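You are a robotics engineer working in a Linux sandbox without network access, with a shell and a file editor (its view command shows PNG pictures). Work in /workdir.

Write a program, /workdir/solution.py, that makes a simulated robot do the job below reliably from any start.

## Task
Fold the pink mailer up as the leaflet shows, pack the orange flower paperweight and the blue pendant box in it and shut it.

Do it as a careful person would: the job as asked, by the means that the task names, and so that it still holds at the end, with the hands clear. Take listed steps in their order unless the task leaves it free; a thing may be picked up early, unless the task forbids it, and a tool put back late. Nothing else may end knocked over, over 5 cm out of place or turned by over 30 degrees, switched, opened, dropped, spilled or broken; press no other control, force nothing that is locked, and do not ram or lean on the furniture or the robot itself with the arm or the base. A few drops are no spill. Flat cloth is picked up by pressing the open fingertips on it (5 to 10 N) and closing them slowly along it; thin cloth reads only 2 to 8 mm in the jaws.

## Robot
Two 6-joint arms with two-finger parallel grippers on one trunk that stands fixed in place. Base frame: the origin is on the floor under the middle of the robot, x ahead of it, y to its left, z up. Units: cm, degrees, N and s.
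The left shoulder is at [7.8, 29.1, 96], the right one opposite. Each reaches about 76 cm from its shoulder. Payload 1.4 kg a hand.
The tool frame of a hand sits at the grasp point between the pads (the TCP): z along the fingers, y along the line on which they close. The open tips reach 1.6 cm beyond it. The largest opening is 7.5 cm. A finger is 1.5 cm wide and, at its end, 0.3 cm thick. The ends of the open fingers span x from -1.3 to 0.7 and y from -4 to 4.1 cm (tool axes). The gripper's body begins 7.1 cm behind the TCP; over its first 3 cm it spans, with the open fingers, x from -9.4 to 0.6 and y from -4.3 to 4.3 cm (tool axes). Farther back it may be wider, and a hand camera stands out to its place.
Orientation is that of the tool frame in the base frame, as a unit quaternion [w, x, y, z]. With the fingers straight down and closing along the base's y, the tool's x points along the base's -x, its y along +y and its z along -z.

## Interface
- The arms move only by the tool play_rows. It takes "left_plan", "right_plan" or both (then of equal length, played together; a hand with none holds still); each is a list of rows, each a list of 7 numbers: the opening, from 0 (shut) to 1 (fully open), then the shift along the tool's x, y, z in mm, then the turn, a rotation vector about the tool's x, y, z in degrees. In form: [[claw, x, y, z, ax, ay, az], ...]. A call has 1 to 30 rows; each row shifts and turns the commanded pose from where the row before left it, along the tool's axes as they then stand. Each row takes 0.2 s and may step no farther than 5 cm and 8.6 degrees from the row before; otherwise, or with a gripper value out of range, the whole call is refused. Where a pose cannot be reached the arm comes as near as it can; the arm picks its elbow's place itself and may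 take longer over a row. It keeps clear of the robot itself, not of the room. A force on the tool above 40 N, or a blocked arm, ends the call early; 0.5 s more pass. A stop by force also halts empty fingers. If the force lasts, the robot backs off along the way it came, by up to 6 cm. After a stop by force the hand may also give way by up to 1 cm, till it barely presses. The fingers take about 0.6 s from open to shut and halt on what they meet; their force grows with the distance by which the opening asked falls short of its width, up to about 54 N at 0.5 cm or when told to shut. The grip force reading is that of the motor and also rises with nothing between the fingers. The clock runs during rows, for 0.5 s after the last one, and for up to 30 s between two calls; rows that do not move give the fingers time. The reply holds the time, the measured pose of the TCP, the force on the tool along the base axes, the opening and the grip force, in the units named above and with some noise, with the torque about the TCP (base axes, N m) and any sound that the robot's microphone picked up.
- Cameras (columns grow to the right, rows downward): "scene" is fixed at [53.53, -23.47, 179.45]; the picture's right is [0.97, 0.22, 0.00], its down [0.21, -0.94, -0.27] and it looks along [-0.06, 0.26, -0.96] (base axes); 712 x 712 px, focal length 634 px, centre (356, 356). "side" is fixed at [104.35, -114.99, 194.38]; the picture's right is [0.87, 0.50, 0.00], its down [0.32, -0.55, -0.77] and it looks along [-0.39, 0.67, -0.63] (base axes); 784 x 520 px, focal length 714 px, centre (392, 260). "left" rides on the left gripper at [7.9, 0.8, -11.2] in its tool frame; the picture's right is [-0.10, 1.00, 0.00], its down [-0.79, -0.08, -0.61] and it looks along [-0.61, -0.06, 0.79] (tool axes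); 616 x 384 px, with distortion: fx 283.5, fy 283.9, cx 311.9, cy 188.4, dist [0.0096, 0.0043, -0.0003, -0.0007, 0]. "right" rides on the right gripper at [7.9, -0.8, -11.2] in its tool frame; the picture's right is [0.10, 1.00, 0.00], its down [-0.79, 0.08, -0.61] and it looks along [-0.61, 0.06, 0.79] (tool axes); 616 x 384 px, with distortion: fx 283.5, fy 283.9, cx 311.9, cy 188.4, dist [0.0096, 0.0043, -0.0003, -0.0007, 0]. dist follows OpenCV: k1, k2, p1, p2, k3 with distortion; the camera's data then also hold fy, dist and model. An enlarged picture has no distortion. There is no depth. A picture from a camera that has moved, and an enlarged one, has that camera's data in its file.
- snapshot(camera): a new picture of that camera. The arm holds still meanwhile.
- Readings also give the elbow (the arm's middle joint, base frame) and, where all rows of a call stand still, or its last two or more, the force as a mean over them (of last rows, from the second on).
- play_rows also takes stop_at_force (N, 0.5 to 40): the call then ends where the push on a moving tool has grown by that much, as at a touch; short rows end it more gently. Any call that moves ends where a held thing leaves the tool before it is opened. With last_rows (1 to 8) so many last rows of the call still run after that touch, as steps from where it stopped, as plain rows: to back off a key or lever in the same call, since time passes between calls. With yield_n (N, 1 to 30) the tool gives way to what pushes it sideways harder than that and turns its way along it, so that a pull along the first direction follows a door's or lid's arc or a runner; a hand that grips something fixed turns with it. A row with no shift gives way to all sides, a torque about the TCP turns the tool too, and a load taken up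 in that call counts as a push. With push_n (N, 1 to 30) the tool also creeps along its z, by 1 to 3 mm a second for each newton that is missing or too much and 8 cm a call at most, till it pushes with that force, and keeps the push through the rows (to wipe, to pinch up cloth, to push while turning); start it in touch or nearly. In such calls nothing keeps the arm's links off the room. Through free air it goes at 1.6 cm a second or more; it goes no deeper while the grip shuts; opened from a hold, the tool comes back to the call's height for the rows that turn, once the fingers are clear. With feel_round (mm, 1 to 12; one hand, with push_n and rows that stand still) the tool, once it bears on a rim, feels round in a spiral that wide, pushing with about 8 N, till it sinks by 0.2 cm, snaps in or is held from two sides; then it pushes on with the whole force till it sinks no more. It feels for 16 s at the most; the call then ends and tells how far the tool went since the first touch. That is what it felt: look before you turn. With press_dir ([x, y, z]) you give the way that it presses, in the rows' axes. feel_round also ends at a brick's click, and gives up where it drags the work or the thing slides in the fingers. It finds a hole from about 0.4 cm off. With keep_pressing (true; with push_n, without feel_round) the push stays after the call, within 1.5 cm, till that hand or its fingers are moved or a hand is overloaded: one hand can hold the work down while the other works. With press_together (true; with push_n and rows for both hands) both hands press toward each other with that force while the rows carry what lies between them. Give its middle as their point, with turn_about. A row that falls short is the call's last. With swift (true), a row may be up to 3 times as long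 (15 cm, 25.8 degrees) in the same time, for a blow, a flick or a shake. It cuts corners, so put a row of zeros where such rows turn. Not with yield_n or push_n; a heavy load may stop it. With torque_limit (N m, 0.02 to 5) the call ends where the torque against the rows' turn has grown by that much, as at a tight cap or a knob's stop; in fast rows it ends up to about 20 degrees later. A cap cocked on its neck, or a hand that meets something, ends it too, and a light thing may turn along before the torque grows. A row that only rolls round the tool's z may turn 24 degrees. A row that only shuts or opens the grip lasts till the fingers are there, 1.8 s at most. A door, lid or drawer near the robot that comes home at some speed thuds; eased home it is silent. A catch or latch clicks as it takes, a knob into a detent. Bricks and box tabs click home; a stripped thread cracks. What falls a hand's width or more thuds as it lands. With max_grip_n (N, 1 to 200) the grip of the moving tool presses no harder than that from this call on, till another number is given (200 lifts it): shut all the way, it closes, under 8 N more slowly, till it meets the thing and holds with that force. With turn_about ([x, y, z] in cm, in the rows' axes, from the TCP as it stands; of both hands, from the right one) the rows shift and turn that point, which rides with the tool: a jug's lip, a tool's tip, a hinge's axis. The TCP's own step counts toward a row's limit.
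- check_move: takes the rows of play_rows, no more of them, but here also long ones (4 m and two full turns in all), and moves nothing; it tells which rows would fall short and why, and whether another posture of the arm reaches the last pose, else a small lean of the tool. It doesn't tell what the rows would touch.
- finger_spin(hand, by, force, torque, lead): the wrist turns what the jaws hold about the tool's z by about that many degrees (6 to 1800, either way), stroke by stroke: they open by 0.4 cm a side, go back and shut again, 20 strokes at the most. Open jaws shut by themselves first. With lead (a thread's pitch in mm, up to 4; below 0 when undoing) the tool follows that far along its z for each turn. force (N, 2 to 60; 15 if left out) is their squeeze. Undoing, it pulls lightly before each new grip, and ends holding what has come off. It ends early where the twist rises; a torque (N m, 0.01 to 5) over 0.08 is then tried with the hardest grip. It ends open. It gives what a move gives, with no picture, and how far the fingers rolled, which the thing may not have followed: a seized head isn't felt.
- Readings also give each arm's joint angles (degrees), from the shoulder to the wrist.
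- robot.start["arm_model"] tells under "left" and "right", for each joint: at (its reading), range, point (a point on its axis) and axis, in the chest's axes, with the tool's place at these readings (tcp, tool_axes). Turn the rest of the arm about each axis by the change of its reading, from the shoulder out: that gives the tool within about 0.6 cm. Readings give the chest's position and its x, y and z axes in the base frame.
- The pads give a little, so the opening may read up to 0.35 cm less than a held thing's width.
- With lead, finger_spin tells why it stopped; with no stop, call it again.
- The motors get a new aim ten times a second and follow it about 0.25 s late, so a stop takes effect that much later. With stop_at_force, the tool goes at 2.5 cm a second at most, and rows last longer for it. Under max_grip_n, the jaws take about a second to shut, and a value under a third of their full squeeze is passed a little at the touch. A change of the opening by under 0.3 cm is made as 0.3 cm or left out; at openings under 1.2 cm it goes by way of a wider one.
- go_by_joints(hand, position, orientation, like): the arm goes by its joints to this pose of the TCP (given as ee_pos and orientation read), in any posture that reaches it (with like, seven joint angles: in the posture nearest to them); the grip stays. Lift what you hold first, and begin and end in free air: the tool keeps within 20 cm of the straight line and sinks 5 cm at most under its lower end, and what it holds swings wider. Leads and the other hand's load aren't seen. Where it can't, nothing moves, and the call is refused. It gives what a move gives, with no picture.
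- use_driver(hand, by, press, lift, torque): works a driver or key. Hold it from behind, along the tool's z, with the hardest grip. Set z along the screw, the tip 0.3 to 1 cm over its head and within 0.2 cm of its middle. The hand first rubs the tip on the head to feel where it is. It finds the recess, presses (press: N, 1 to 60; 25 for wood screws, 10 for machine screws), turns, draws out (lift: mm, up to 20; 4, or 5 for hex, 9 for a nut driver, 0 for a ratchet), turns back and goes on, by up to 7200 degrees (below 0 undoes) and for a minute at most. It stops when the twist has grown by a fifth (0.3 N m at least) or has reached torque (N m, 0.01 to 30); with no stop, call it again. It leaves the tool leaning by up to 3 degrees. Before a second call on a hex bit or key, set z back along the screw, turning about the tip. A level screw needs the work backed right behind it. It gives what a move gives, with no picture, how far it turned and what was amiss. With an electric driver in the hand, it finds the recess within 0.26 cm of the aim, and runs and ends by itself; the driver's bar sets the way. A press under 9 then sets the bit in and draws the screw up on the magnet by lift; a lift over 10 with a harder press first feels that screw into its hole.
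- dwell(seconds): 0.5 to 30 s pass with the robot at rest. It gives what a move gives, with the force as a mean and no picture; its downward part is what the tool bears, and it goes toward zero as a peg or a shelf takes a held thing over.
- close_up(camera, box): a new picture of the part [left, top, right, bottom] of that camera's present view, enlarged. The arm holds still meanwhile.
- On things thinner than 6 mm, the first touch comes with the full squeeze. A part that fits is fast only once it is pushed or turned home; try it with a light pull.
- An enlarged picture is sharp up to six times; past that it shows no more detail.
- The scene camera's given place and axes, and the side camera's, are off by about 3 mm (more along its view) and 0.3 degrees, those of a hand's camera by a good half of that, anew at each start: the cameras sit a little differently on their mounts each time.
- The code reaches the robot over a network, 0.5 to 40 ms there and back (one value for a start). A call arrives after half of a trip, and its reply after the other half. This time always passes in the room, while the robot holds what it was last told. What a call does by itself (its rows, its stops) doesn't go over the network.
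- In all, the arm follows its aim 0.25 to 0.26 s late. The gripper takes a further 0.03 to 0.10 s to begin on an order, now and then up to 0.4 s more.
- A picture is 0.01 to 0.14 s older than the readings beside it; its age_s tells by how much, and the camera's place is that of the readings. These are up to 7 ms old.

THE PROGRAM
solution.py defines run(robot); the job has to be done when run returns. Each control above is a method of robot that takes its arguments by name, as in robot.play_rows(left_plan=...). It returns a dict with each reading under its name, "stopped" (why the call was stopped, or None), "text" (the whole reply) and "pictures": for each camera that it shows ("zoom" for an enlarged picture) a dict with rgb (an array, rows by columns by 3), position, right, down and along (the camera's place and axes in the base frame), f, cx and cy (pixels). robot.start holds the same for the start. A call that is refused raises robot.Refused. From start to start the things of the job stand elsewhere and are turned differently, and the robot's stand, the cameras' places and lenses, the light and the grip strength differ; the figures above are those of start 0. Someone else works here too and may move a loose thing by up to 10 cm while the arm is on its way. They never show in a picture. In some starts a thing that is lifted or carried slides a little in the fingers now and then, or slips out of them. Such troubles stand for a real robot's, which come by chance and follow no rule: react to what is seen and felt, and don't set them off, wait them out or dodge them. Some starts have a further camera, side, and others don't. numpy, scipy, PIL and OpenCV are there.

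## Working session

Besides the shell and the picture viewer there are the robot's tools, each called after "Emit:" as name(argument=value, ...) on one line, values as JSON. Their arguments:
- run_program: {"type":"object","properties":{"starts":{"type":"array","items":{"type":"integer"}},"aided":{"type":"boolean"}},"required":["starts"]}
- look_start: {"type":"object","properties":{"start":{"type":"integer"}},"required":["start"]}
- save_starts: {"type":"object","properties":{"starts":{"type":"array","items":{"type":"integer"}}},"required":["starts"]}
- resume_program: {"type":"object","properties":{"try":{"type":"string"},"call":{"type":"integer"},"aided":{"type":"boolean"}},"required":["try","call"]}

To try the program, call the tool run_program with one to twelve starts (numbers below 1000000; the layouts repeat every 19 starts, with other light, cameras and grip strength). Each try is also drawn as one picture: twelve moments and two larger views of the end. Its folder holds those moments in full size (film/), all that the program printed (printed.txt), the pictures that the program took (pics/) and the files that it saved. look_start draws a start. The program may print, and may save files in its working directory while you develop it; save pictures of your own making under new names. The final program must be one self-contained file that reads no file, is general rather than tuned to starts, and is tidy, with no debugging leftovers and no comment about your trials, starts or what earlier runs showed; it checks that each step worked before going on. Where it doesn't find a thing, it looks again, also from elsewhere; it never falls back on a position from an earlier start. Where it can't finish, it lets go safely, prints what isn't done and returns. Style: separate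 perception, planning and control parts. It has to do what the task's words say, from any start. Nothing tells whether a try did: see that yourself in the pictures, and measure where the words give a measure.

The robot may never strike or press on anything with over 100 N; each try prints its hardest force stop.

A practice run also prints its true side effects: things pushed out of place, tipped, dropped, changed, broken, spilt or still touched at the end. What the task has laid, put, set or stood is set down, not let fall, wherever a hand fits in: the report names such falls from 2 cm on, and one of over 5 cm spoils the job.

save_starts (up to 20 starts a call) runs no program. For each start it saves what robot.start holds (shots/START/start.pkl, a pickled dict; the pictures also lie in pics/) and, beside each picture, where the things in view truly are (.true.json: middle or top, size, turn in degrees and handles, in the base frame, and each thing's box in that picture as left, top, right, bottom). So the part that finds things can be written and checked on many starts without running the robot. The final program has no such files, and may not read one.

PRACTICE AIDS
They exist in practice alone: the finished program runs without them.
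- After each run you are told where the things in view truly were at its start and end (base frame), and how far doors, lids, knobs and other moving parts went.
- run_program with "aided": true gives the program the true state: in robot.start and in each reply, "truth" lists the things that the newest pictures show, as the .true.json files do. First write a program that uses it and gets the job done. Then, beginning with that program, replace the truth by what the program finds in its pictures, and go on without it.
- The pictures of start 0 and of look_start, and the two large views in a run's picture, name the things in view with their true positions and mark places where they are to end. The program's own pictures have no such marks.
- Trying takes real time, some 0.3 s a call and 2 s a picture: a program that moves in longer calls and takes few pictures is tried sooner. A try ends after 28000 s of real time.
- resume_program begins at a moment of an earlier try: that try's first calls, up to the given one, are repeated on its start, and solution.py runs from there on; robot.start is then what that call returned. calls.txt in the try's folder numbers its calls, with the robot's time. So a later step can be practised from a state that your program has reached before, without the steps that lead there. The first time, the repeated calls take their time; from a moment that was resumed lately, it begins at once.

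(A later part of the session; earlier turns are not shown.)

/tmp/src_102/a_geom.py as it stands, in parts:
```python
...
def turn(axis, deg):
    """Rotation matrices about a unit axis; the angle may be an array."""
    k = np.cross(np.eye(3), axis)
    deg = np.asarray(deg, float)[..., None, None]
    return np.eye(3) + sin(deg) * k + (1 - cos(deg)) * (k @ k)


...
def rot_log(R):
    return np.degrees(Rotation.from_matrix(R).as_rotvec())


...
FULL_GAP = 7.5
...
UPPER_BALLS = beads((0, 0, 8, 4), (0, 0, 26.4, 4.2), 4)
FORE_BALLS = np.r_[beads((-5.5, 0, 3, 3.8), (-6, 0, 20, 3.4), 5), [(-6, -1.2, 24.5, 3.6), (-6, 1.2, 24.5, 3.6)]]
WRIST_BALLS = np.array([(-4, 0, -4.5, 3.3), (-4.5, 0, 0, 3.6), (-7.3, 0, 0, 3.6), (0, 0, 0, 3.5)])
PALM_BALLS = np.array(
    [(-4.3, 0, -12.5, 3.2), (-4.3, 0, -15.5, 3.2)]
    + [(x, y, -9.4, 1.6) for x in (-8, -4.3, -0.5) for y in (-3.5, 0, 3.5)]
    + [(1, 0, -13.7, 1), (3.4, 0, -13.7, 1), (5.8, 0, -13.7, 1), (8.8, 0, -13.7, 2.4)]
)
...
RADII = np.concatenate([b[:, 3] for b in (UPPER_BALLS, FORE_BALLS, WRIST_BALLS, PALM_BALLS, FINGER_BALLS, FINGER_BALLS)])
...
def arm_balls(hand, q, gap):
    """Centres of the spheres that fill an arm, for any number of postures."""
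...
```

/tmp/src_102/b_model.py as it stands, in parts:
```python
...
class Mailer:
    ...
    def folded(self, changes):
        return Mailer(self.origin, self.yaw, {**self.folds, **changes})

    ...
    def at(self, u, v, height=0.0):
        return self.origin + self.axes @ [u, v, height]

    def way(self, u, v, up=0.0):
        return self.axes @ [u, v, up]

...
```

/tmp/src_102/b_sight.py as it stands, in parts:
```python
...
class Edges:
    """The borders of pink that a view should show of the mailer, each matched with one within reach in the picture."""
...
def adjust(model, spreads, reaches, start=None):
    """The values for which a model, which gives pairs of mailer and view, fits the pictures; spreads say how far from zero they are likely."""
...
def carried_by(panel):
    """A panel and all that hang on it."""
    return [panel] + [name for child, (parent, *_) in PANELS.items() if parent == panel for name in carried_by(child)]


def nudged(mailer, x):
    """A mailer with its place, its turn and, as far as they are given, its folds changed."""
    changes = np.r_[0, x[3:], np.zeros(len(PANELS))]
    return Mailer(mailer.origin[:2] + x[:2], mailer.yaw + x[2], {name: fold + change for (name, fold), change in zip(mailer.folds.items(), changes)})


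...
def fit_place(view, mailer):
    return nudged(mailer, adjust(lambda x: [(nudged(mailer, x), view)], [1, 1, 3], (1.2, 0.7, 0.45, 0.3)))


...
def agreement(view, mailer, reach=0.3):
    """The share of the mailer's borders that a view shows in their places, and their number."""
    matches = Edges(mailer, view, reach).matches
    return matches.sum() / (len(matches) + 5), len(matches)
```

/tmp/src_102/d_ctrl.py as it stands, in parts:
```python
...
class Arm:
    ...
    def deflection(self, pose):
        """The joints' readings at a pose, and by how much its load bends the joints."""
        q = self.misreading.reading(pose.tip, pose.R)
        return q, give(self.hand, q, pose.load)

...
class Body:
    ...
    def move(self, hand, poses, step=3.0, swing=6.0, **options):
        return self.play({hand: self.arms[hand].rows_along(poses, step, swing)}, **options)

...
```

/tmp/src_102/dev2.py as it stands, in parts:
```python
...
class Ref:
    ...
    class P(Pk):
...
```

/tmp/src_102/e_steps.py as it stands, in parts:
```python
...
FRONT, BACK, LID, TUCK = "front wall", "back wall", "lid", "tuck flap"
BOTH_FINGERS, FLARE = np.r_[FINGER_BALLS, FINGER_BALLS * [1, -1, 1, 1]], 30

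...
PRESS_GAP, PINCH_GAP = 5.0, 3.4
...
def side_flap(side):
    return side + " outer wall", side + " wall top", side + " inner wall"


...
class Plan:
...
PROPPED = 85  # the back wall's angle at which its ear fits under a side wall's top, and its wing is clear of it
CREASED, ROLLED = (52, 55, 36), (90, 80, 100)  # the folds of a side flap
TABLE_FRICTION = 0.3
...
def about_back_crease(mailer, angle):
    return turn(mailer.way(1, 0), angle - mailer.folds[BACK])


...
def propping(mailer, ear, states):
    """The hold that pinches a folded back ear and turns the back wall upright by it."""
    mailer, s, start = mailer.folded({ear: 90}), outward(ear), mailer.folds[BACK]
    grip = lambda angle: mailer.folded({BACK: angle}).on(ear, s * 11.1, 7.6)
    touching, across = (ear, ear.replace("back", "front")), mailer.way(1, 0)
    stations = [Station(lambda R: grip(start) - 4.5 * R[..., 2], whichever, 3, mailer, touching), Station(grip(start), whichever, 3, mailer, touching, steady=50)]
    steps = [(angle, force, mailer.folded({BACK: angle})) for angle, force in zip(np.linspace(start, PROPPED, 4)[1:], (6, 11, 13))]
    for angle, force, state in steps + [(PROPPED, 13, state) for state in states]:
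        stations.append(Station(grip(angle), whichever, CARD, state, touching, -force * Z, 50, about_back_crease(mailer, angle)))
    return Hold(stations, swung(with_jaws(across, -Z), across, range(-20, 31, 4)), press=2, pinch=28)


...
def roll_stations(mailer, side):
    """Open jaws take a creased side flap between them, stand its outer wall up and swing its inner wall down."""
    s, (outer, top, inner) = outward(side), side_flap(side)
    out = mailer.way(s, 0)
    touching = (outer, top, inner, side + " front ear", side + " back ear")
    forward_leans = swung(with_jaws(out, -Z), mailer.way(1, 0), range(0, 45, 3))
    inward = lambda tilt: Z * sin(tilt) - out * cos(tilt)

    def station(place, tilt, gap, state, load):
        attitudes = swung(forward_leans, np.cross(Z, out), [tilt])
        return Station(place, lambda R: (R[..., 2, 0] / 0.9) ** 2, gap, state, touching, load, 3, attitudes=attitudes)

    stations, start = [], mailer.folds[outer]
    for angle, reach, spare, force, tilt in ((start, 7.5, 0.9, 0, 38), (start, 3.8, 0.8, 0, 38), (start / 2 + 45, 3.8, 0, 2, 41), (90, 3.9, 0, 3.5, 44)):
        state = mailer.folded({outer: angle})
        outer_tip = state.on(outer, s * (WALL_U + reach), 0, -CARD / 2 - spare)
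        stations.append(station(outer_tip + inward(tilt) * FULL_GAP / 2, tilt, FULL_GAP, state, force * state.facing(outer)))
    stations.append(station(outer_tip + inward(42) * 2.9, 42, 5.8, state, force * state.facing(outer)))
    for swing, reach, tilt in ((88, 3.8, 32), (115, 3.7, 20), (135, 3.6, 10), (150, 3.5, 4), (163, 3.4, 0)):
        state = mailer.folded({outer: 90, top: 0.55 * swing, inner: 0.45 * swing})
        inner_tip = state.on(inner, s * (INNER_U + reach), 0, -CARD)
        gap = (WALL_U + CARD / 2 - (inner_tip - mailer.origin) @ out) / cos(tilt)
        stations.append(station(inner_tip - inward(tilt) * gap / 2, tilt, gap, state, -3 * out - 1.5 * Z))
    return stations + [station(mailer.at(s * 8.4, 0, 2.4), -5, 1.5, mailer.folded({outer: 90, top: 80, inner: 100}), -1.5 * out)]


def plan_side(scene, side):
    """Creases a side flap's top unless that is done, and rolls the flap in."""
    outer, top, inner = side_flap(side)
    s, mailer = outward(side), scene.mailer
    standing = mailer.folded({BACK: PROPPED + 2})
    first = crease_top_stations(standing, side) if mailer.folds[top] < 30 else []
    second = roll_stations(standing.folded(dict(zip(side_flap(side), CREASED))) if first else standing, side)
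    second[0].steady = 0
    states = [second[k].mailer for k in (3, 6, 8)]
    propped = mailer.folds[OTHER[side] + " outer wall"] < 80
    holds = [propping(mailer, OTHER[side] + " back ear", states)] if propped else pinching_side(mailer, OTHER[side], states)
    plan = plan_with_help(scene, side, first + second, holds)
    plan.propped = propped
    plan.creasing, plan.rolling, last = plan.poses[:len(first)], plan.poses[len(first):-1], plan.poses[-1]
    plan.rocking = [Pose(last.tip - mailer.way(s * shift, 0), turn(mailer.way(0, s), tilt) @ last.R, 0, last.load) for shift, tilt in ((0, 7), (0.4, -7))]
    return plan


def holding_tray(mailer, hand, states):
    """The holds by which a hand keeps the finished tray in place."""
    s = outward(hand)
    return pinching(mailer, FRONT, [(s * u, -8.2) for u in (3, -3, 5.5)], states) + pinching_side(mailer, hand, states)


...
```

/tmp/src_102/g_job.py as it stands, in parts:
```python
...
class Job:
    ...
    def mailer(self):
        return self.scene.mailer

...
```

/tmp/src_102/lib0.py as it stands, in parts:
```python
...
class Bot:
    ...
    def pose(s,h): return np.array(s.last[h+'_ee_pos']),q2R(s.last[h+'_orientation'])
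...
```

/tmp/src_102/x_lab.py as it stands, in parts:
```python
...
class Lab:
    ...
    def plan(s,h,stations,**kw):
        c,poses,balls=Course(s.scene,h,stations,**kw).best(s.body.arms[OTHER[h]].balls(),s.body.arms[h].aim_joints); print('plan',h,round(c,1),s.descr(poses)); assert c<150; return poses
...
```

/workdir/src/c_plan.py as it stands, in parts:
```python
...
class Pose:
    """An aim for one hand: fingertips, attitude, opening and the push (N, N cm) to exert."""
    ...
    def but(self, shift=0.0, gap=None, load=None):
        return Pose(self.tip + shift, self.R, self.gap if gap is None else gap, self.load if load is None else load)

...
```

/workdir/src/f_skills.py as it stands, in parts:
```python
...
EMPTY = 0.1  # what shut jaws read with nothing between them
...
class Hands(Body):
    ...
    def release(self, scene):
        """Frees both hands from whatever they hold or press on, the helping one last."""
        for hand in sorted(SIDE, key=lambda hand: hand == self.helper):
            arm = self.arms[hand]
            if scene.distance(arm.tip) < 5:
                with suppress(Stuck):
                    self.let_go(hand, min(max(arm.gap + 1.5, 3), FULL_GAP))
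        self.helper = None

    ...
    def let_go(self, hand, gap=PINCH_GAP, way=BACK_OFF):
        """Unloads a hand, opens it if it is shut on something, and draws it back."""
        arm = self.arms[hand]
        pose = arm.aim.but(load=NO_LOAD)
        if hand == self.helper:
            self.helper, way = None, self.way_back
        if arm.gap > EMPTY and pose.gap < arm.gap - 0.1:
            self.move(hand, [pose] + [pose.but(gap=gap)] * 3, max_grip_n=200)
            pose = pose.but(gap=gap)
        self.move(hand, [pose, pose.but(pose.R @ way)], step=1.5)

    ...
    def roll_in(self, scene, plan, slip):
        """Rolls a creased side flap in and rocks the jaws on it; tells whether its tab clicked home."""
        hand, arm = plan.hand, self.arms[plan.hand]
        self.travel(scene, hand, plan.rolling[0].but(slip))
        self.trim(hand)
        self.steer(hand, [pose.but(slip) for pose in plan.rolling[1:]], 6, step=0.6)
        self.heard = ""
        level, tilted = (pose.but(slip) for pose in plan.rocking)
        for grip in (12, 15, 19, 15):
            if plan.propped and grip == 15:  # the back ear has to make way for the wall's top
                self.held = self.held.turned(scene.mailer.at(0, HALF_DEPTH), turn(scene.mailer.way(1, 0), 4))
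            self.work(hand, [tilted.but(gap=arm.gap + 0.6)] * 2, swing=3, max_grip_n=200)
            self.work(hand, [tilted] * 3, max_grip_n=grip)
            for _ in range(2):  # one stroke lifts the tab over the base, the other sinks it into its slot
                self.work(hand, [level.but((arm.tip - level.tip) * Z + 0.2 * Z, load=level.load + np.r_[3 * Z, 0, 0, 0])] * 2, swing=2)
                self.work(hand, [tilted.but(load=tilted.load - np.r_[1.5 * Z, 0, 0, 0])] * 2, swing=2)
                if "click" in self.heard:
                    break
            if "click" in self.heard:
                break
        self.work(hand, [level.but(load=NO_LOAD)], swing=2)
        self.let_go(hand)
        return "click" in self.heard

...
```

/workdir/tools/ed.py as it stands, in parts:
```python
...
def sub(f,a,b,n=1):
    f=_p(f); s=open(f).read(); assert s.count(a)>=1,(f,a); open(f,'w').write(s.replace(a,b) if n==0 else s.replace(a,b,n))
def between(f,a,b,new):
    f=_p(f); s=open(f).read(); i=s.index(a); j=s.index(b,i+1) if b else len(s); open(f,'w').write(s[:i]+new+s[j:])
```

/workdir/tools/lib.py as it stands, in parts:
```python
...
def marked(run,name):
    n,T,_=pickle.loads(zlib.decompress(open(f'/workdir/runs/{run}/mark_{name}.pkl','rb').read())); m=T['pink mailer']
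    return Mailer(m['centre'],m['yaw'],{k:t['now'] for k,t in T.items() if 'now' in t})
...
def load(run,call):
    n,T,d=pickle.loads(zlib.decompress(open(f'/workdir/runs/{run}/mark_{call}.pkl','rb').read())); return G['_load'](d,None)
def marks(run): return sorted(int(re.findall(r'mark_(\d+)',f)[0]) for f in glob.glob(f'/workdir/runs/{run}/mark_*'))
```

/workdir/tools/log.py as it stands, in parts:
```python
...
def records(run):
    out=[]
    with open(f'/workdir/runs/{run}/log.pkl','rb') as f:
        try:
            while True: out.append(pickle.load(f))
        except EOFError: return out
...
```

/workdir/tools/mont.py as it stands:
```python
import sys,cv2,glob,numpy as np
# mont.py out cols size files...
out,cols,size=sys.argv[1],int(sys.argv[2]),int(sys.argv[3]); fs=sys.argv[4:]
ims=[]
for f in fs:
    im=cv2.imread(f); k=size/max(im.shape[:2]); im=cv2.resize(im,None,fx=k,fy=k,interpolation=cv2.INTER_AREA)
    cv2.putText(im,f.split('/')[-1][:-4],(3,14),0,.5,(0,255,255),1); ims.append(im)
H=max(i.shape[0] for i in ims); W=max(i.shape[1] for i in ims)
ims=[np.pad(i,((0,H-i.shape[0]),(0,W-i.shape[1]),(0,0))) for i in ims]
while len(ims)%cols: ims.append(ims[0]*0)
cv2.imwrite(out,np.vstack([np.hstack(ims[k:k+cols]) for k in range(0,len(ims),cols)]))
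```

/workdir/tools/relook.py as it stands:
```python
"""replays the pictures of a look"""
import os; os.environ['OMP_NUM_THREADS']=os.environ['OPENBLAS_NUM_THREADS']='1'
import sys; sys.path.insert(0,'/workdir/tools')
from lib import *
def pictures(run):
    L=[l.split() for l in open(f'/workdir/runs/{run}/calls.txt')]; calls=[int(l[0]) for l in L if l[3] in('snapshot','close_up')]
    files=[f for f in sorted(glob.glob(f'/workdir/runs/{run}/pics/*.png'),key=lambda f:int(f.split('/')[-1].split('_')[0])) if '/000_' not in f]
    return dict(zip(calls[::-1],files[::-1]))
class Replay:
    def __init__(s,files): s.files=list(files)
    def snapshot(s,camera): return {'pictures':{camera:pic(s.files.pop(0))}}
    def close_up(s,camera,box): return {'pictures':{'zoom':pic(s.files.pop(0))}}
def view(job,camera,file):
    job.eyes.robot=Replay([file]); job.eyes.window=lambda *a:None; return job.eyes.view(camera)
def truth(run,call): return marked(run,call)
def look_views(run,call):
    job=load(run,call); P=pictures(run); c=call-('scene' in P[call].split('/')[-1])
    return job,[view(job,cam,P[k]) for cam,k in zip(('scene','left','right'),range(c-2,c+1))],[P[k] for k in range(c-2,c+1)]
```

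View /workdir/pics/m.png

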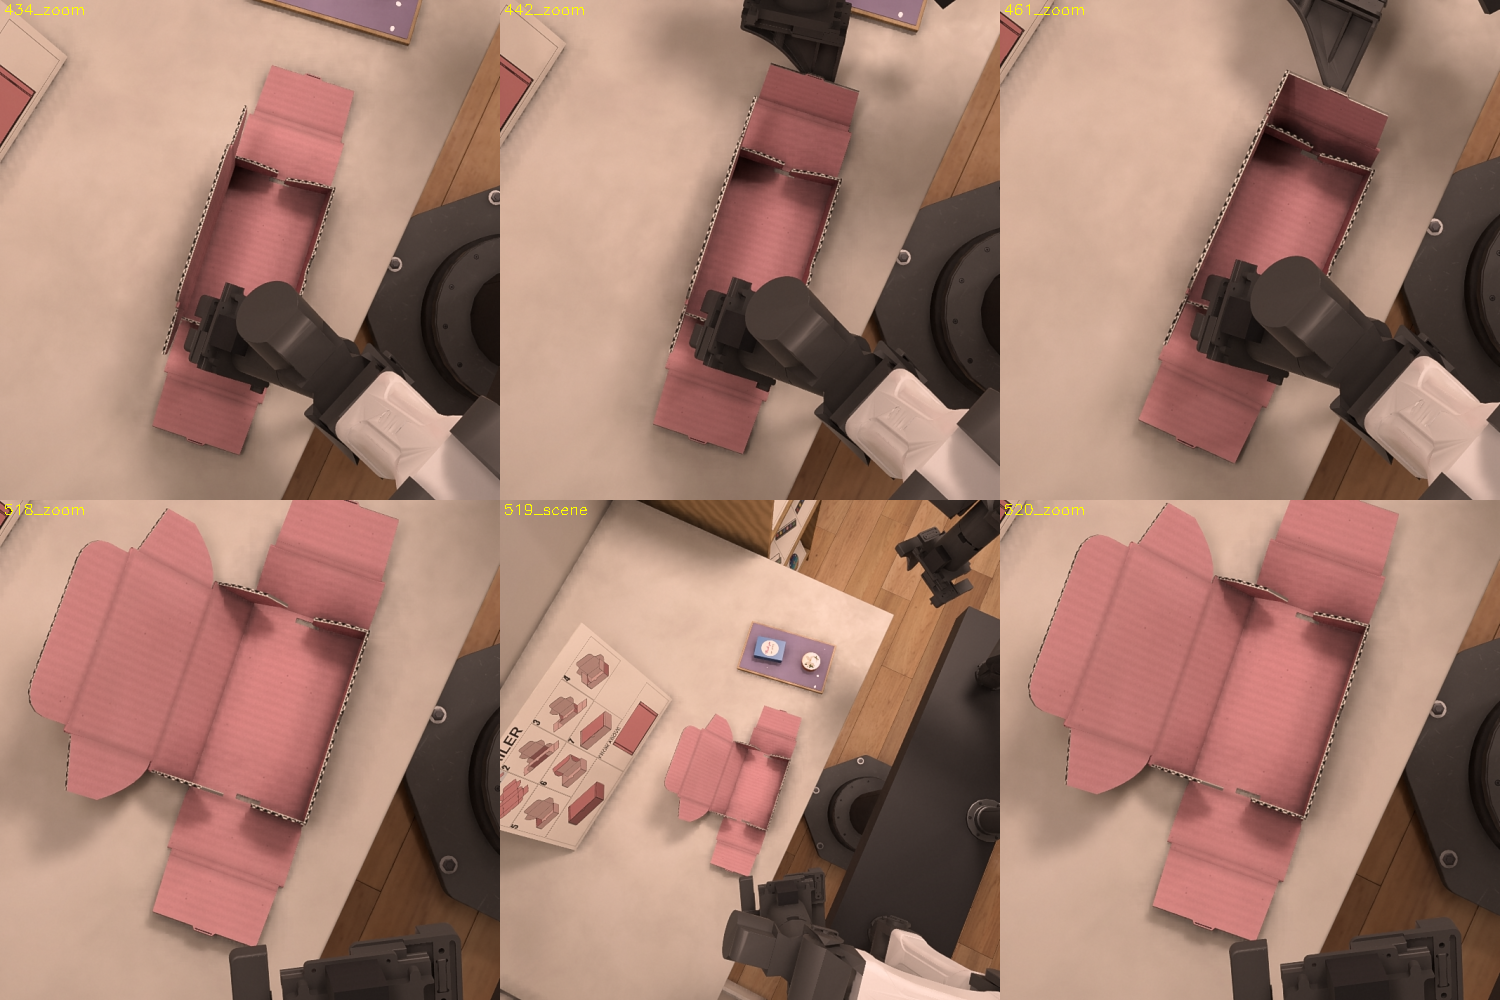

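```bash
cd /workdir && sed -n '/^class Edges/,/^def fold_options/p' src/b_sight.py | cut -c1-210; cat tools/lib.py | head -30
```

```text
class Edges:
    """The borders of pink that a view should show of the mailer, each matched with one within reach in the picture."""

    def __init__(self, mailer, view, reach, panels=PANELS):
        which = np.flatnonzero(np.isin(RIM_PANELS, [list(PANELS).index(name) for name in panels]))
        points, ways = rim_points(mailer, which)
        across, margin = unit(np.cross(ways, points - view.eye)), max(reach / 3, 0.07)
        (near, pink), (far, other) = (cast_rays(mailer, view.eye, points + s * margin * across) for s in (1, -1))
        shown = (pink != other) & (np.minimum(near, far) > np.linalg.norm(points - view.eye, axis=1) - 0.5 - 3 * margin)
        steps = np.linspace(-1, 1, 25) * (reach + 2 * margin)
        lines = view.project(points[:, None] + steps[:, None] * (np.where(pink, -1, 1)[:, None] * across)[:, None])
        shown &= (view.depth(points) > 4) & (view.read(view.hidden, lines, 1).max(1) < 0.5)
        profile, span = view.read(view.pink, lines)[shown], max(1, round(12 * margin / (reach + 2 * margin)))
        fall = profile[:, :-2 * span] - profile[:, 2 * span:]
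        middles = steps[span:-span]
        peak = (fall - 0.2 * (middles / reach) ** 2).argmax(1)
        self.strength = fall[np.arange(len(fall)), peak]
        weights = np.maximum(fall - 0.4 * self.strength[:, None], 1e-6) * (np.abs(middles - middles[peak, None]) < 1.5 * margin)
        self.offsets = weights @ middles / weights.sum(1)
        pixels_per_cm = (lines[shown, 13] - lines[shown, 11]) / (steps[13] - steps[11])
        self.found = lines[shown, 12] + self.offsets[:, None] * pixels_per_cm
        normals = unit(view.project(points + 0.05 * ways) - view.project(points))[shown, ::-1] * [1, -1]
        self.gauge = normals * view.depth(points[shown])[:, None] / view.f
        self.which, self.reach = which[shown], reach
        self.cells = np.round(lines[shown, 12] * view.depth(mailer.origin) / view.f / 0.7) @ [1, 1000]

    def misses(self, mailer, view):
        """How far the matched borders lie from those of a mailer, in cm."""
        return ((view.project(rim_points(mailer, self.which)[0]) - self.found) * self.gauge).sum(1)

    @property
    def matches(self):
        return np.clip(self.strength / 0.5, 0, 1) * np.exp(-((self.offsets / self.reach) ** 2))

    @property
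    def support(self):
        """The borders that the picture bears out, less those that it doesn't; those that coincide in it count once."""
        _, cell, counts = np.unique(self.cells, return_inverse=True, return_counts=True)
        return ((self.matches - 0.4) / counts[cell]).sum()


def adjust(model, spreads, reaches, start=None):
    """The values for which a model, which gives pairs of mailer and view, fits the pictures; spreads say how far from zero they are likely."""
    x, spreads = np.zeros(len(spreads)) if start is None else start.copy(), np.array(spreads, float)
    for reach in reaches:
        edges = [Edges(mailer, view, reach) for mailer, view in model(x)]
        misses = lambda x: np.concatenate([e.misses(*pair) for e, pair in zip(edges, model(x))])
        miss, trust = misses(x), np.concatenate([np.clip(e.strength / 0.4 - 0.5, 0, 1) for e in edges])
        slopes = np.array([(misses(x + 0.01 * step) - miss) / 0.01 for step in np.diag(spreads)]).T
        scale, change = max(reach / 4, 0.06), np.zeros(len(x))
        for wide in (3, 2, 1, 1, 1):
            weights = trust / ((wide * scale) ** 2 + (miss + slopes @ change) ** 2) / 4
            change = -np.linalg.solve(slopes.T * weights @ slopes + np.eye(len(x)), slopes.T * weights @ miss + x / spreads)
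        x += change * spreads
    return x


def search_mailer(view, mailer, turns):
    """The place, anywhere in a view, at which the mailer's shape covers the pink best."""
    cell, count = 0.4, 170
    pink = view.pink - 0.4 * (1 - view.pink) * (1 - view.hidden)
    reach = np.linspace(-1, 1, 2 * count + 1) * count * cell
    seen = view.read(pink, view.project(mailer.origin + reach[:, None, None] * Y + reach[:, None] * X))
    options = []
    for angle in turns:
        turned, shape = Mailer(mailer.origin, mailer.yaw + angle, mailer.folds), np.zeros((count + 1, count + 1), np.float32)
        for name, (origin, axes) in turned.frames().items():
            shadow = view.on_level(view.project(origin + PANELS[name][3] @ axes.T), TABLE) - mailer.origin
            cv2.fillPoly(shape, [np.int32(8 * (shadow[:, :2] / cell + count / 2))], 1, shift=3)
        shape -= 0.5 * (cv2.dilate(shape, np.ones((5, 5))) - shape)
        _, score, _, corner = cv2.minMaxLoc(cv2.matchTemplate(seen, shape, cv2.TM_CCORR))
        options.append((score, angle, corner))
    _, angle, corner = max(options)
    return Mailer(mailer.origin[:2] + (np.array(corner) - count / 2) * cell, mailer.yaw + angle, mailer.folds)


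def carried_by(panel):
    """A panel and all that hang on it."""
    return [panel] + [name for child, (parent, *_) in PANELS.items() if parent == panel for name in carried_by(child)]


def nudged(mailer, x):
    """A mailer with its place, its turn and, as far as they are given, its folds changed."""
    changes = np.r_[0, x[3:], np.zeros(len(PANELS))]
    return Mailer(mailer.origin[:2] + x[:2], mailer.yaw + x[2], {name: fold + change for (name, fold), change in zip(mailer.folds.items(), changes)})


def panned(view, twist):
    return view.moved(view.eye, 0, rot_exp(twist))


def aimed(view, mailer, spread, reaches):
    """A view with its camera so turned that it shows the mailer in its place."""
    return panned(view, adjust(lambda x: [(mailer, panned(view, x))], [spread] * 3, reaches))


def fit_place(view, mailer):
    return nudged(mailer, adjust(lambda x: [(nudged(mailer, x), view)], [1, 1, 3], (1.2, 0.7, 0.45, 0.3)))


def cover(view, mailer):
    """By how many square cm the pink outweighs the rest within the mailer's outline; on its base, anything may lie."""
    shape = np.zeros(view.pink.shape, np.uint8)
    for name, (origin, axes) in mailer.frames().items():
        corners = origin + PANELS[name][3] @ axes.T
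        cv2.fillPoly(shape, [np.int32(8 * view.project(corners))], 2 if name == "base" else 1, shift=3)
    votes = np.where(shape == 2, 1, 2 * view.pink - 1)[(shape > 0) & (view.hidden < 0.5)]
    return votes.sum() * (view.depth(mailer.origin) / view.f) ** 2


def fold_options(mailer, panel):
"""from lib import * : library without the experiment"""
import sys,types,json,pickle,glob,os,time,re
mod=types.ModuleType('sol'); sys.modules['sol']=mod; G=mod.__dict__
for f in 'a_geom b_model b_sight b_things b_eyes c_plan e_steps e_move e_order d_ctrl f_skills g_job dev2'.split():
    p=f'/workdir/src/{f}.py'
    if os.path.exists(p): exec(compile(open(p).read(),p,'exec'),G)
globals().update({k:v for k,v in G.items() if not k.startswith('__')})
def pic(path):
    d=json.load(open(path[:-4]+'.json')); d['rgb']=cv2.imread(path)[...,::-1].copy(); return d
def draw(path,view,m,size=712):
    im=cv2.imread(path); k=size/im.shape[1]; im=cv2.resize(im,None,fx=k,fy=k); e=Edges(m,view,.3)
    for p,w in zip(view.project(rim_points(m,e.which)[0]),e.matches): cv2.circle(im,tuple(np.int32(np.round(p*k*4))),4,(0,255,0) if w>.5 else (255,0,0),-1,cv2.LINE_AA,2)
    return im
def sheet(ims,cols,out='/workdir/pics/m.png'):
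    H=max(i.shape[0] for i in ims);W=max(i.shape[1] for i in ims); o=np.zeros((H*((len(ims)-1)//cols+1),W*cols,3),np.uint8)
    for k,i in enumerate(ims): o[k//cols*H:,k%cols*W:][:i.shape[0],:i.shape[1]]=i
    cv2.imwrite(out,o)
def marked(run,name):
    n,T,_=pickle.loads(zlib.decompress(open(f'/workdir/runs/{run}/mark_{name}.pkl','rb').read())); m=T['pink mailer']
    return Mailer(m['centre'],m['yaw'],{k:t['now'] for k,t in T.items() if 'now' in t})
G['DevJob']=Job
def load(run,call):
    n,T,d=pickle.loads(zlib.decompress(open(f'/workdir/runs/{run}/mark_{call}.pkl','rb').read())); return G['_load'](d,None)
def marks(run): return sorted(int(re.findall(r'mark_(\d+)',f)[0]) for f in glob.glob(f'/workdir/runs/{run}/mark_*'))
```

```bash
cd /workdir && cat > tools/propk.py <<'E'
"""propk.py RUN...: back wall's angle in the slip views of side steps"""
import sys; sys.path.insert(0,'/workdir/tools')
from relook import *
from log import records
def fitK(v,m):
    best=max((m.folded({BACK:a}) for a in range(70,101,2)),key=lambda s:Edges(s,v,.3,carried_by(BACK)).support)
    st=lambda x:nudged(best,x[:3]).folded({BACK:best.folds[BACK]+x[3]})
    return st(adjust(lambda x:[(st(x),v)],[.5,.5,1.5,3],(.7,.45,.3)))
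for run in sys.argv[1:]:
    R={r['n']:r for r in records(run)}; P=pictures(run); M=marks(run); out={}
    for k in sorted(P):
        a,b=R.get(k-1),R.get(k+1)
        if a and b and 'fold_side' in a['chain'] and 'fold_side' in b['chain'] and 'approach' not in a['chain']:
            mk=max(m for m in M if m<k); job=load(run,mk); m=job.mailer
            if m.folds['right outer wall']>80: continue
            for h,x in a['arms'].items(): job.hands.arms[h].aim=Pose(x['tip'],x['R'],x['gap'])
            v=view(job,'scene',P[k]); n=len(out.setdefault(mk,[]))
            fl=[{}, dict(zip(side_flap('right'),(10,9,33))), dict(zip(side_flap('right'),CREASED))][min(n,2)]
            s=m.folded({BACK:85,**fl}); s=fitK(v,fit_place(v,s)); h=a['arms']['left']
            if n==0: R0=h['R']; K0=marked(run,mk).folds[BACK]
            out[mk].append('K%.0f(%.2f) hand%+.0f d%s'%(s.folds[BACK],agreement(v,s)[0],rot_log(h['R']@R0.T)@m.way(1,0),','.join('%.1f'%x for x in (*((s.origin-m.origin)@m.axes)[:2],s.yaw-m.yaw))))
    for mk,o in out.items(): print(run,mk,'K0 %.0f/%.0f L %.0f'%(load(run,mk).mailer.folds[BACK],marked(run,mk).folds[BACK],load(run,mk).mailer.folds[LID]),' | '.join(o))
E
python3 tools/propk.py 103_start76 103_start81 103_start83 103_start84 103_start77 103_start79 103_start60
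```

```text
103_start76 460 K0 34/33 L -2 K85(0.93) hand+0 d-0.2,-0.0,0.2 | K86(0.88) hand+0 d-0.4,-0.2,-0.7 | K85(0.84) hand-0 d-0.6,-0.7,-2.9
103_start81 407 K0 38/38 L -2 K85(0.89) hand+0 d-0.2,-0.2,1.7 | K85(0.89) hand+0 d-0.4,-0.5,0.5 | K85(0.83) hand+0 d-0.8,-1.2,-3.9
103_start83 404 K0 37/36 L -2 K84(0.92) hand+0 d0.0,-0.4,0.7 | K85(0.91) hand+1 d-0.0,-0.4,0.7 | K86(0.91) hand+1 d-0.2,-0.7,-1.8
103_start84 434 K0 35/34 L -2 K85(0.91) hand+0 d-0.1,-0.1,0.3 | K86(0.90) hand+1 d-0.2,-0.1,0.1 | K86(0.82) hand+1 d-0.3,-0.3,-1.4
103_start77 501 K0 42/42 L -1 K90(0.93) hand+0 d-0.1,-0.2,2.5 | K89(0.92) hand+1 d-0.1,-0.2,2.6 | K90(0.89) hand+1 d-0.5,-0.8,-1.8
103_start79 386 K0 39/37 L -3 K92(0.90) hand+0 d-0.0,0.1,0.6 | K95(0.86) hand+1 d-0.1,0.1,0.5 | K95(0.51) hand+0 d-0.4,-0.7,-5.4
103_start79 479 K0 50/48 L -2 K92(0.91) hand+0 d-0.2,-0.2,0.8 | K93(0.88) hand+1 d-0.2,-0.2,0.8 | K92(0.61) hand+0 d-0.1,-0.2,0.8
103_start79 582 K0 51/49 L -4 K92(0.78) hand+0 d0.1,0.1,0.6
103_start79 651 K0 53/51 L -3 K89(0.81) hand+0 d0.1,0.1,0.9
103_start60 375 K0 38/36 L -2 K85(0.91) hand+0 d0.1,0.1,0.7 | K86(0.89) hand+1 d0.0,0.1,0.6 | K86(0.84) hand+0 d-0.2,-0.3,-1.9
```

```bash
cd /workdir && ./py <<'E'
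from relook import *
from log import records
for run,mk in (('76',460),('81',407),('83',404),('84',434),('77',501),('79',386),('79',479),('79',582),('79',651),('60',375)):
    run='103_start'+run; R=[r for r in records(run) if r['n']>mk]; m=load(run,mk).mailer
    k=next(i for i,r in enumerate(R) if r['chain'][-2:]==['pinch','set_jaws']); j=next(i for i,r in enumerate(R) if i>k and r['chain'][-1]=='take_hold')
    a,b=R[k]['arms']['left'],R[j]['arms']['left']
    print(run,mk,'K0 %.0f'%m.folds[BACK],'turn',(rot_log(b['R']@a['R'].T)@m.axes).round(1),'aim',(rot_log(b['aimR']@a['aimR'].T)@m.axes).round(1),'tips',((a['tip']-m.origin)@m.axes).round(1),((b['tip']-m.origin)@m.axes).round(1),'grip %.0f %.2f'%(b['grip'],b['gap']),'ear %.0f'%marked(run,mk).folds['left back ear'])
E
```

```text
103_start76 460 K0 34 turn [50.2 -0.1 -0.2] aim [51.1 -0.   0. ] tips [-8.6  5.7  3.6] [-8.7  2.4  2.5] grip 28 0.23 ear 90
103_start81 407 K0 38 turn [46.   0.1 -0.3] aim [47.1 -0.  -0. ] tips [-8.7  5.2  3.5] [-8.9  2.   2.3] grip 28 0.23 ear 92
103_start83 404 K0 37 turn [46.2 -0.1 -0.4] aim [48.2 -0.   0. ] tips [-8.5  5.5  3.4] [-8.6  2.   2.1] grip 28 0.24 ear 88
103_start84 434 K0 35 turn [48.7 -0.2 -0.8] aim [49.9 -0.   0. ] tips [-8.5  5.5  3.3] [-8.6  2.4  2.1] grip 31 0.23 ear 90
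103_start77 501 K0 42 turn [50.5 -0.2 -0.9] aim [54.7  0.  -0. ] tips [-8.5  4.9  3.5] [-8.8  1.2  1.5] grip 30 0.25 ear 88
103_start79 386 K0 39 turn [51.4 -0.1 -0.6] aim [53.6 -0.   0. ] tips [-8.5  5.4  3.7] [-8.4  2.   2.1] grip 27 0.24 ear 91
103_start79 479 K0 50 turn [40.9 -0.1 -0.7] aim [43.2  0.   0. ] tips [-8.6  4.6  3.5] [-8.6  1.7  1.9] grip 27 0.24 ear 91
103_start79 582 K0 51 turn [40.3  0.1 -0.6] aim [42.5  0.  -0. ] tips [-8.4  4.7  3.8] [-8.4  1.9  2.1] grip 27 0.24 ear 88
103_start79 651 K0 53 turn [34.7 -0.2 -0.3] aim [36.5 -0.   0. ] tips [-8.4  4.7  3.7] [-8.5  2.2  2.3] grip 27 0.22 ear 89
103_start60 375 K0 38 turn [46.4 -0.2 -0.7] aim [47.5 -0.  -0. ] tips [-8.5  5.5  3.7] [-8.5  2.3  2.5] grip 27 0.23 ear 92
```

```bash
cd /workdir && cat tools/why.py; ./py <<'E'
from relook import *
from log import records
def cmd_balls(job,h,x,load=True):
    a=job.hands.arms[h]; q,bend=a.deflection(Pose(x['aim'],x['aimR'],x['agap'],x['load'])); return arm_balls(h,q+bend*load,x['gap'])
for run,mk in (('81',407),('76',460),('83',404),('84',434),('77',501),('79',386),('60',375)):
    run='103_start'+run; job=load(run,mk); end=min(m for m in marks(run) if m>mk+30); out=[]
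    for r in records(run):
        if mk<r['n']<end and ('roll_in' in r['chain'] or 'crease_top' in r['chain']) and 'let_go' not in r['chain']:
            B={h:cmd_balls(job,h,x) for h,x in r['arms'].items()}
            d=np.linalg.norm(B['left'][:,None]-B['right'],axis=-1)-RADII-RADII[:,None]; i,j=np.unravel_index(d.argmin(),d.shape)
            out.append((r['n'],round(d.min(),1),i,j,r['chain'][-2][:4]))
    print(run,' '.join('%d:%.1f(%d,%d)'%o[:4] for o in sorted(out,key=lambda o:o[1])[:7]))
print(len(UPPER_BALLS),len(FORE_BALLS),len(WRIST_BALLS),len(PALM_BALLS))
for r in records('103_start81'):
    if r['n'] in(467,468): print(r['text'],{k:np.round(v[:2],1).tolist() for k,v in r['kw'].items() if 'plan' in k})
E
```

```text
"""explains plan costs: from why import *"""
from dry import *
NAMES=['upper']*4+['fore']*7+['wrist']*4+['palm']*11+['stalk']*3+['cam']+['fing%d'%i for i in range(15)]*2
_best=Course.best; LAST={}
def best(self,other=None,start=None):
    r=_best(self,other,start); LAST[id(r[1][0])]=(self,other,r); return r
Course.best=best
_init=Course.__init__
def init(self,scene,*a,**k): _init(self,scene,*a,**k); self.scene=scene
Course.__init__=init
def explain(course,other,r,least=4):
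    sc,hand=course.scene,course.hand
    for k,(s,p,b) in enumerate(zip(course.stations,r[1],r[2])):
        q,spare=inverse(hand,p.tip,p.R); sent=sc.misreadings[hand].reading(p.tip,p.R); sent=sent+give(hand,sent,s.strain); near=np.minimum(.12*FROM_TIP,1)
        R={'reach/j%d'%(1+np.minimum(q-JOINT_RANGE[:,0],JOINT_RANGE[:,1]-q).argmin()):(spare-7)/5,'sentj%d'%(1+np.minimum(sent-JOINT_RANGE[:,0],JOINT_RANGE[:,1]-sent).argmin()):(to_limits(sent)-3)/2,'trunk':trunk_clearance(b[0]),'senttrunk':trunk_clearance(b[1])+.5}
        for n,blk in sc.things.items():
            g=blk.distance(b[0])-RADII-near; g=np.where(FROM_TIP<8,9,g) if n in s.touching else g; R[n+':'+NAMES[g.argmin()]]=g.min()
        for n,d in {'table':b[0][:,2]-TABLE,**(s.mailer or sc.mailer).distances(b[0])}.items():
            d=np.where(FROM_TIP<7,9,d) if n in s.touching else d; g=np.where(FROM_TIP<(2 if s.touching else 0),9,(d-RADII)/np.maximum(near,.3)-.6); R[n+':'+NAMES[g.argmin()]]=g.min()
        if other is not None: R['arms']=arm_clearance(b,other).min()
        like=float(s.liking(p.R[None])[0]); worst=sorted(R.items(),key=lambda x:x[1])[:2]
        if like+sum(tightness(v) for _,v in worst)>least: print(f'    {hand[0]}{k} like {like:.0f}',*[f'{n}={v:.1f}' for n,v in worst if v<1.5])
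def why(p,least=4):
    print('  cost',round(p.cost),p.hand)
    for poses in (p.poses,p.hold_poses):
        if poses: c=LAST[id(poses[0])]; print('   ',c[0].hand,round(c[2][0])); explain(*c,least)
def bare(place,folds): return Scene(Mailer(place[:2],place[2],folds),{},Block((-200,-200,-99),(200,200,199)))
F0={FRONT:90,'left front ear':-30,'right front ear':-30,'left back ear':15}
F1={**F0,BACK:42,'left back ear':27,'left inner wall':20,'right inner wall':20}
EARS={f'{s} {e} ear':90 for s in SIDE for e in('front','back')}
F2={**F1,**EARS}
F3={**F2,BACK:90,**dict(zip(side_flap('right'),ROLLED))}
F4={**F3,**dict(zip(side_flap('left'),ROLLED))}
103_start81 468:-0.4(13,13) 465:0.1(13,13) 467:0.1(13,13) 462:0.2(13,13) 463:0.2(13,13) 458:3.7(13,13) 459:3.8(13,13)
103_start76 514:-0.1(11,13) 515:-0.1(11,13) 517:-0.1(11,13) 497:2.7(17,30) 498:2.8(17,30) 509:3.5(13,13) 510:3.5(13,13)
103_start83 460:-0.1(13,13) 457:0.3(13,13) 458:0.3(13,13) 454:3.5(13,13) 455:3.7(13,13) 456:3.8(13,13) 452:4.2(13,13)
103_start84 492:0.6(13,13) 494:0.6(13,13) 489:0.8(13,12) 490:0.8(13,12) 498:1.6(13,12) 495:1.8(13,12) 496:1.8(13,12)
103_start77 562:1.0(13,12) 564:1.0(13,12) 559:1.2(13,12) 560:1.2(13,12) 568:2.1(13,12) 565:2.3(13,12) 566:2.3(13,12)
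103_start79 446:1.2(13,12) 448:1.2(13,12) 443:1.4(13,12) 444:1.4(13,12) 452:2.2(13,12) 454:2.2(13,12) 458:2.2(13,12)
103_start60 432:0.4(13,13) 434:0.4(13,13) 429:0.8(13,13) 430:0.8(13,13) 427:3.7(13,13) 428:3.7(13,13) 425:3.8(13,13)
4 7 4 15Traceback (most recent call last):
  File "/tmp/scr/py_23884.py", line 15, in <module>
    if r['n'] in(467,468): print(r['text'],{k:np.round(v[:2],1).tolist() for k,v in r['kw'].items() if 'plan' in k})
                                                       ~^^^^
TypeError: 'int' object is not subscriptable
```

```bash
cd /workdir; ./py <<'E'
from relook import *
fs=[]
for run in ('102_start76','102_start83','102_start81'):
    P=pictures(run); L=[l.split() for l in open(f'runs/{run}/calls.txt')]
    ks=[k for k in sorted(P) if 'scene' in P[k].split('/')[-1]]
    print(run,[(k,P[k].split('/')[-1][:3]) for k in ks if k>330])
E
for s in 76 83 81; do head -3 runs/102_start$s/printed.txt; done
```

```text
102_start76 [(336, '374'), (366, '405'), (380, '419'), (447, '488'), (451, '492'), (461, '502'), (465, '506'), (479, '520'), (517, '559'), (521, '563'), (530, '572'), (534, '576'), (543, '585'), (547, '589'), (556, '598'), (560, '602')]
102_start83 [(350, '392'), (380, '423'), (394, '437'), (458, '503'), (470, '515'), (476, '521'), (480, '525'), (486, '531'), (490, '535'), (499, '544'), (503, '548'), (511, '556'), (515, '560'), (522, '567'), (526, '571')]
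102_start81 [(343, '382'), (358, '397'), (391, '431'), (424, '465'), (451, '493'), (481, '524'), (542, '586'), (546, '590'), (590, '635'), (594, '639'), (596, '641'), (608, '653'), (615, '660'), (627, '672'), (634, '679'), (646, '691'), (653, '698'), (665, '710')]
Trying to roll in the right side: an arm fell short
Trying to roll in the right side: the left hand missed the card
Trying to roll in the right side: an arm fell short
Trying to roll in the right side: an arm fell short
Trying to roll in the right side: the mailer isn't where it was
Trying to roll in the right side: the mailer isn't where it was
Trying to fold up the front wall: an arm was stopped by what it met
Trying to roll in the right side: an arm fell short
Trying to roll in the right side: an arm fell short
```

```bash
cd /workdir && ./py <<'E'
from relook import *
fs=[]
for run,ks in (('102_start76',(447,461,465)),('102_start83',(458,470,480)),('102_start81',(542,590,596))):
    P=pictures(run)
    for k in ks: fs.append(P[k-1] if 'zoom' in P.get(k-1,'') and k in(447,458,542) else P[k])
os.system('python3 tools/mont.py pics/m.png 3 440 '+' '.join(fs))
E
```

```text
(no output)
```

View /workdir/pics/m.png

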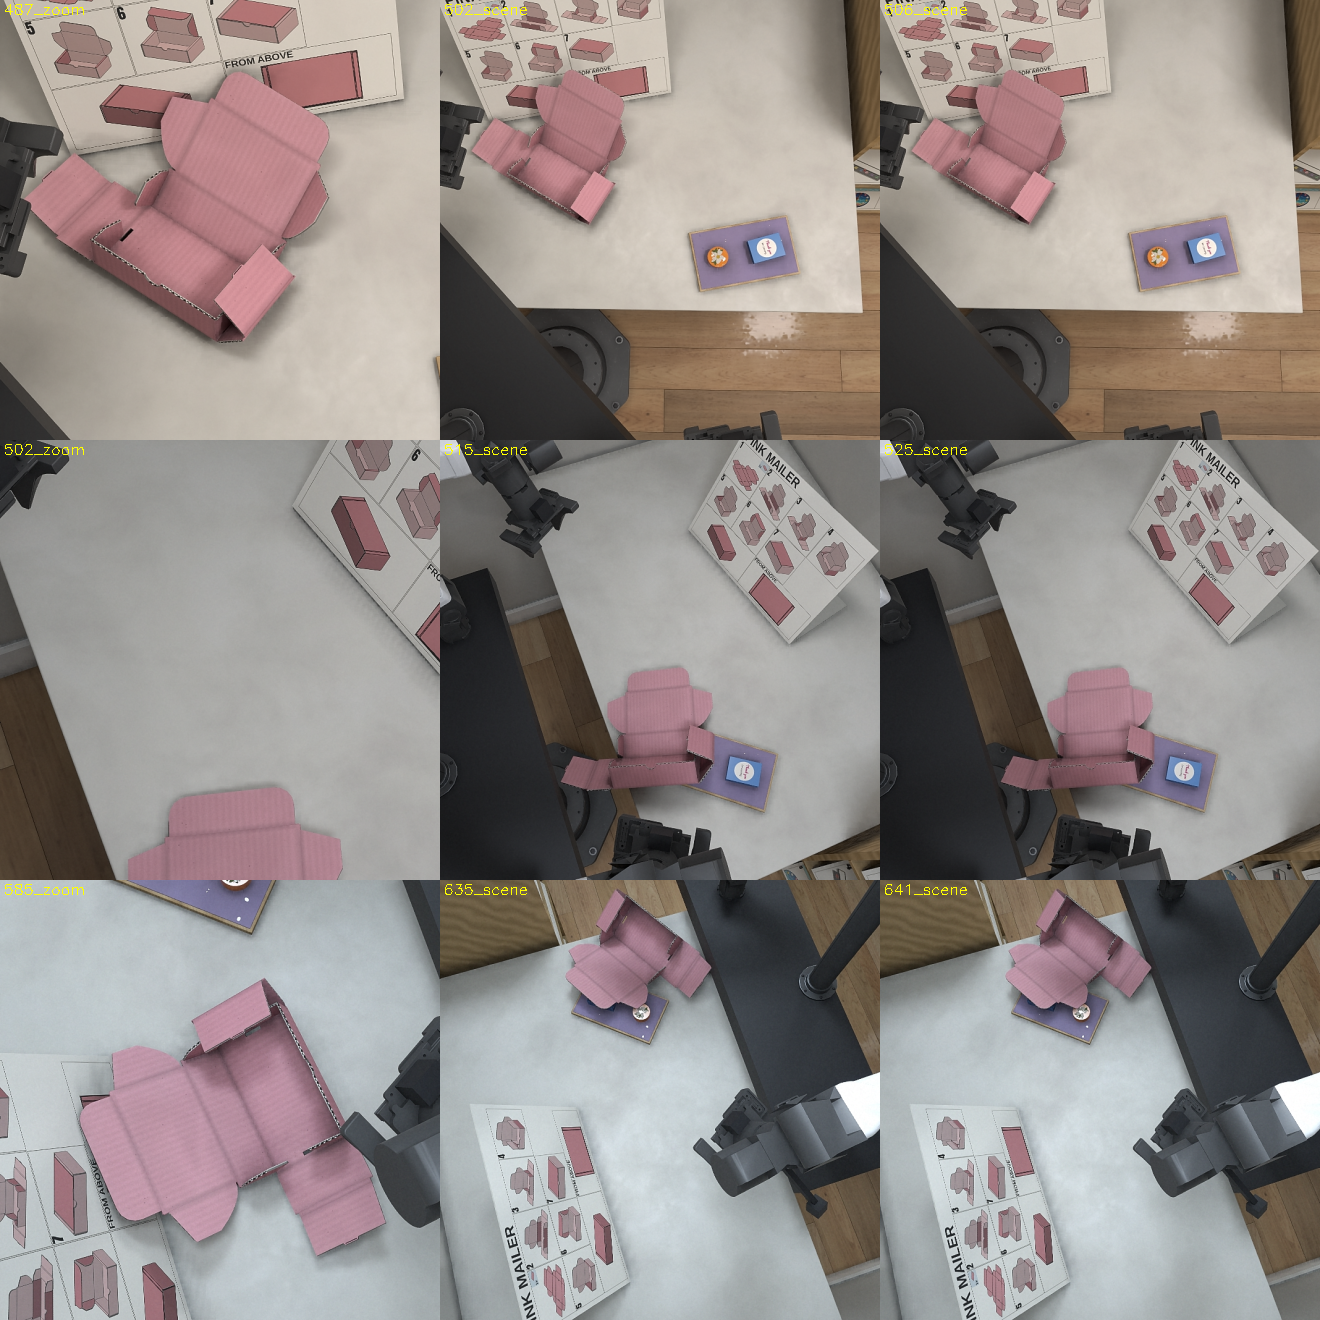

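```bash
cd /workdir && ./py <<'E'
from ed import *
# rigid pinches
sub('e_steps','''BOTH_FINGERS, FLARE = ''','''RIGID = 1000  # how steady a hand has to be that has hold of card
BOTH_FINGERS, FLARE = ''')
sub('e_steps','''touching, -force * Z, 50, about_back_crease(mailer, angle)))''','''touching, -force * Z, RIGID, about_back_crease(mailer, angle)))''')
sub('e_steps','''    for angle, force, state in steps + [(PROPPED, 13, state) for state in states]:''','''    for angle, force, state in steps + [(SNUG, 13, states[-1])] + [(PROPPED, 13, state) for state in states]:''')
sub('e_steps','''CREASED, ROLLED = ''','''SNUG = 89  # the one at which the ear lies quite level
CREASED, ROLLED = ''')
# rocking as stations
between('e_steps','''    return stations + [station(mailer.at(s * 8.4, 0, 2.4)''','def plan_side','''    rolled = mailer.folded(dict(zip(side_flap(side), ROLLED)))
    return stations + [station(mailer.at(s * u, 0, 2.4), tilt, 1.5, rolled, -1.5 * out) for u, tilt in ((8.4, 2), (8, -12))]


''')
between('e_steps','''    plan.creasing, plan.rolling, last =''','def holding_tray','''    plan.creasing, plan.rolling = plan.poses[:len(first)], plan.poses[len(first):-2]
    plan.rocking = [pose.but(gap=0) for pose in plan.poses[-2:]]
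    return plan


''')
sub('e_steps','''    second[0].steady = 0
''','''    second[0].steady, second[-1].steady = 0, RIGID
''')
sub('f_skills','turn(scene.mailer.way(1, 0), 4))','turn(scene.mailer.way(1, 0), SNUG - PROPPED))')
sub('f_skills','''        self.let_go(hand)
        return "click" in self.heard''','''        self.let_go(hand, PINCH_GAP if "click" in self.heard else FULL_GAP)
        return "click" in self.heard''')
sub('f_skills','if arm.gap > EMPTY and pose.gap < arm.gap - 0.1:','if EMPTY < arm.gap < gap or arm.gap > max(pose.gap, EMPTY) + 0.1:')
sub('f_skills','''                    self.let_go(hand, min(max(arm.gap + 1.5, 3), FULL_GAP))
''','''                    self.let_go(hand, min(arm.gap + 3, FULL_GAP))
                    self.move(hand, [arm.aim.but(3 * Z)], step=1.5)
''')
E
grep -n "let_go" src/f_skills.py; sed -n '/^def plan_with_help/,/^def cheapest/p' src/e_steps.py | grep -n "hold_poses"; cat tools/regress.py | head -30
```

```text
44:                    self.let_go(hand, min(arm.gap + 3, FULL_GAP))
75:    def let_go(self, hand, gap=PINCH_GAP, way=BACK_OFF):
184:        self.let_go(self.helper)
193:        self.let_go(hand, poses[0].gap)
201:        self.let_go(self.helper)
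208:        self.let_go(self.helper)
222:            self.let_go(self.helper)
272:        self.let_go(hand, PINCH_GAP if "click" in self.heard else FULL_GAP)
289:        self.let_go(self.helper)
297:        self.let_go(hand, way=(poses[0].tip - poses[1].tip) @ poses[1].R)
305:        self.let_go(hand)
306:        self.let_go(self.helper)
13:            hold_cost, hold_poses, _ = helper.best(balls, REST)
14:            plans.append(Plan(work_cost + hold_cost + rank, hand, poses, hold, hold_poses[:-1]))
"""refits the looks of runs: regress.py run..."""
from relook import *
def cases(run):
    lines=open(f'/workdir/runs/{run}/printed.txt').read().split('\n'); prev=None; step=None; out=[]
    for k,l in enumerate(lines):
        if l.startswith('MARK'):
            c=int(l.split()[1]); job=load(run,c)
            if hasattr(job,'guess'): out.append((run,c,*job.guess))
            elif prev is not None:
                g=prev.mailer.put(truth(run,c).place+[-.1,.1,.3]); d=[]
                if lines[k+1].startswith(('STEP','STAGE','STUCK')) or not lines[k+1]:
                    f=[None,None,front_wall_step,back_wall_step,ear_step,lambda a,b:side_step(a,b,prev.hands.locked),None,wing_step,lid_step]
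                    s=f[job.at] and f[job.at](prev.mailer.folds,Counter())
                    if s: g=g.folded(s.folds); d=list(s.folds)
                out.append((run,c,g,d))
            prev=job
    return out
def one(case):
    run,c,g,d=case; job,V,F=look_views(run,c); t=truth(run,c); t0=time.time(); m=fit_mailer(V[0],V[1:],g,d)
    e={k:m.folds[k]-v for k,v in t.folds.items() if abs(m.folds[k]-v)>5 and not('top' in k or 'inner' in k and v>50)}
    return f'{run} {c} {time.time()-t0:.0f}s {(m.place-t.place).round(1)} {short(e)} [{short({k:t.folds[k]+1e-9 for k in e})}]' if e else None
if __name__=='__main__':
    import multiprocessing as mp
    C=[c for r in sys.argv[1:] for c in cases(r) if c[3]]
    with mp.Pool(2) as p: R=p.map(one,C,1)
    print('\n'.join(r for r in R if r)); print(len(C),'looks')
```

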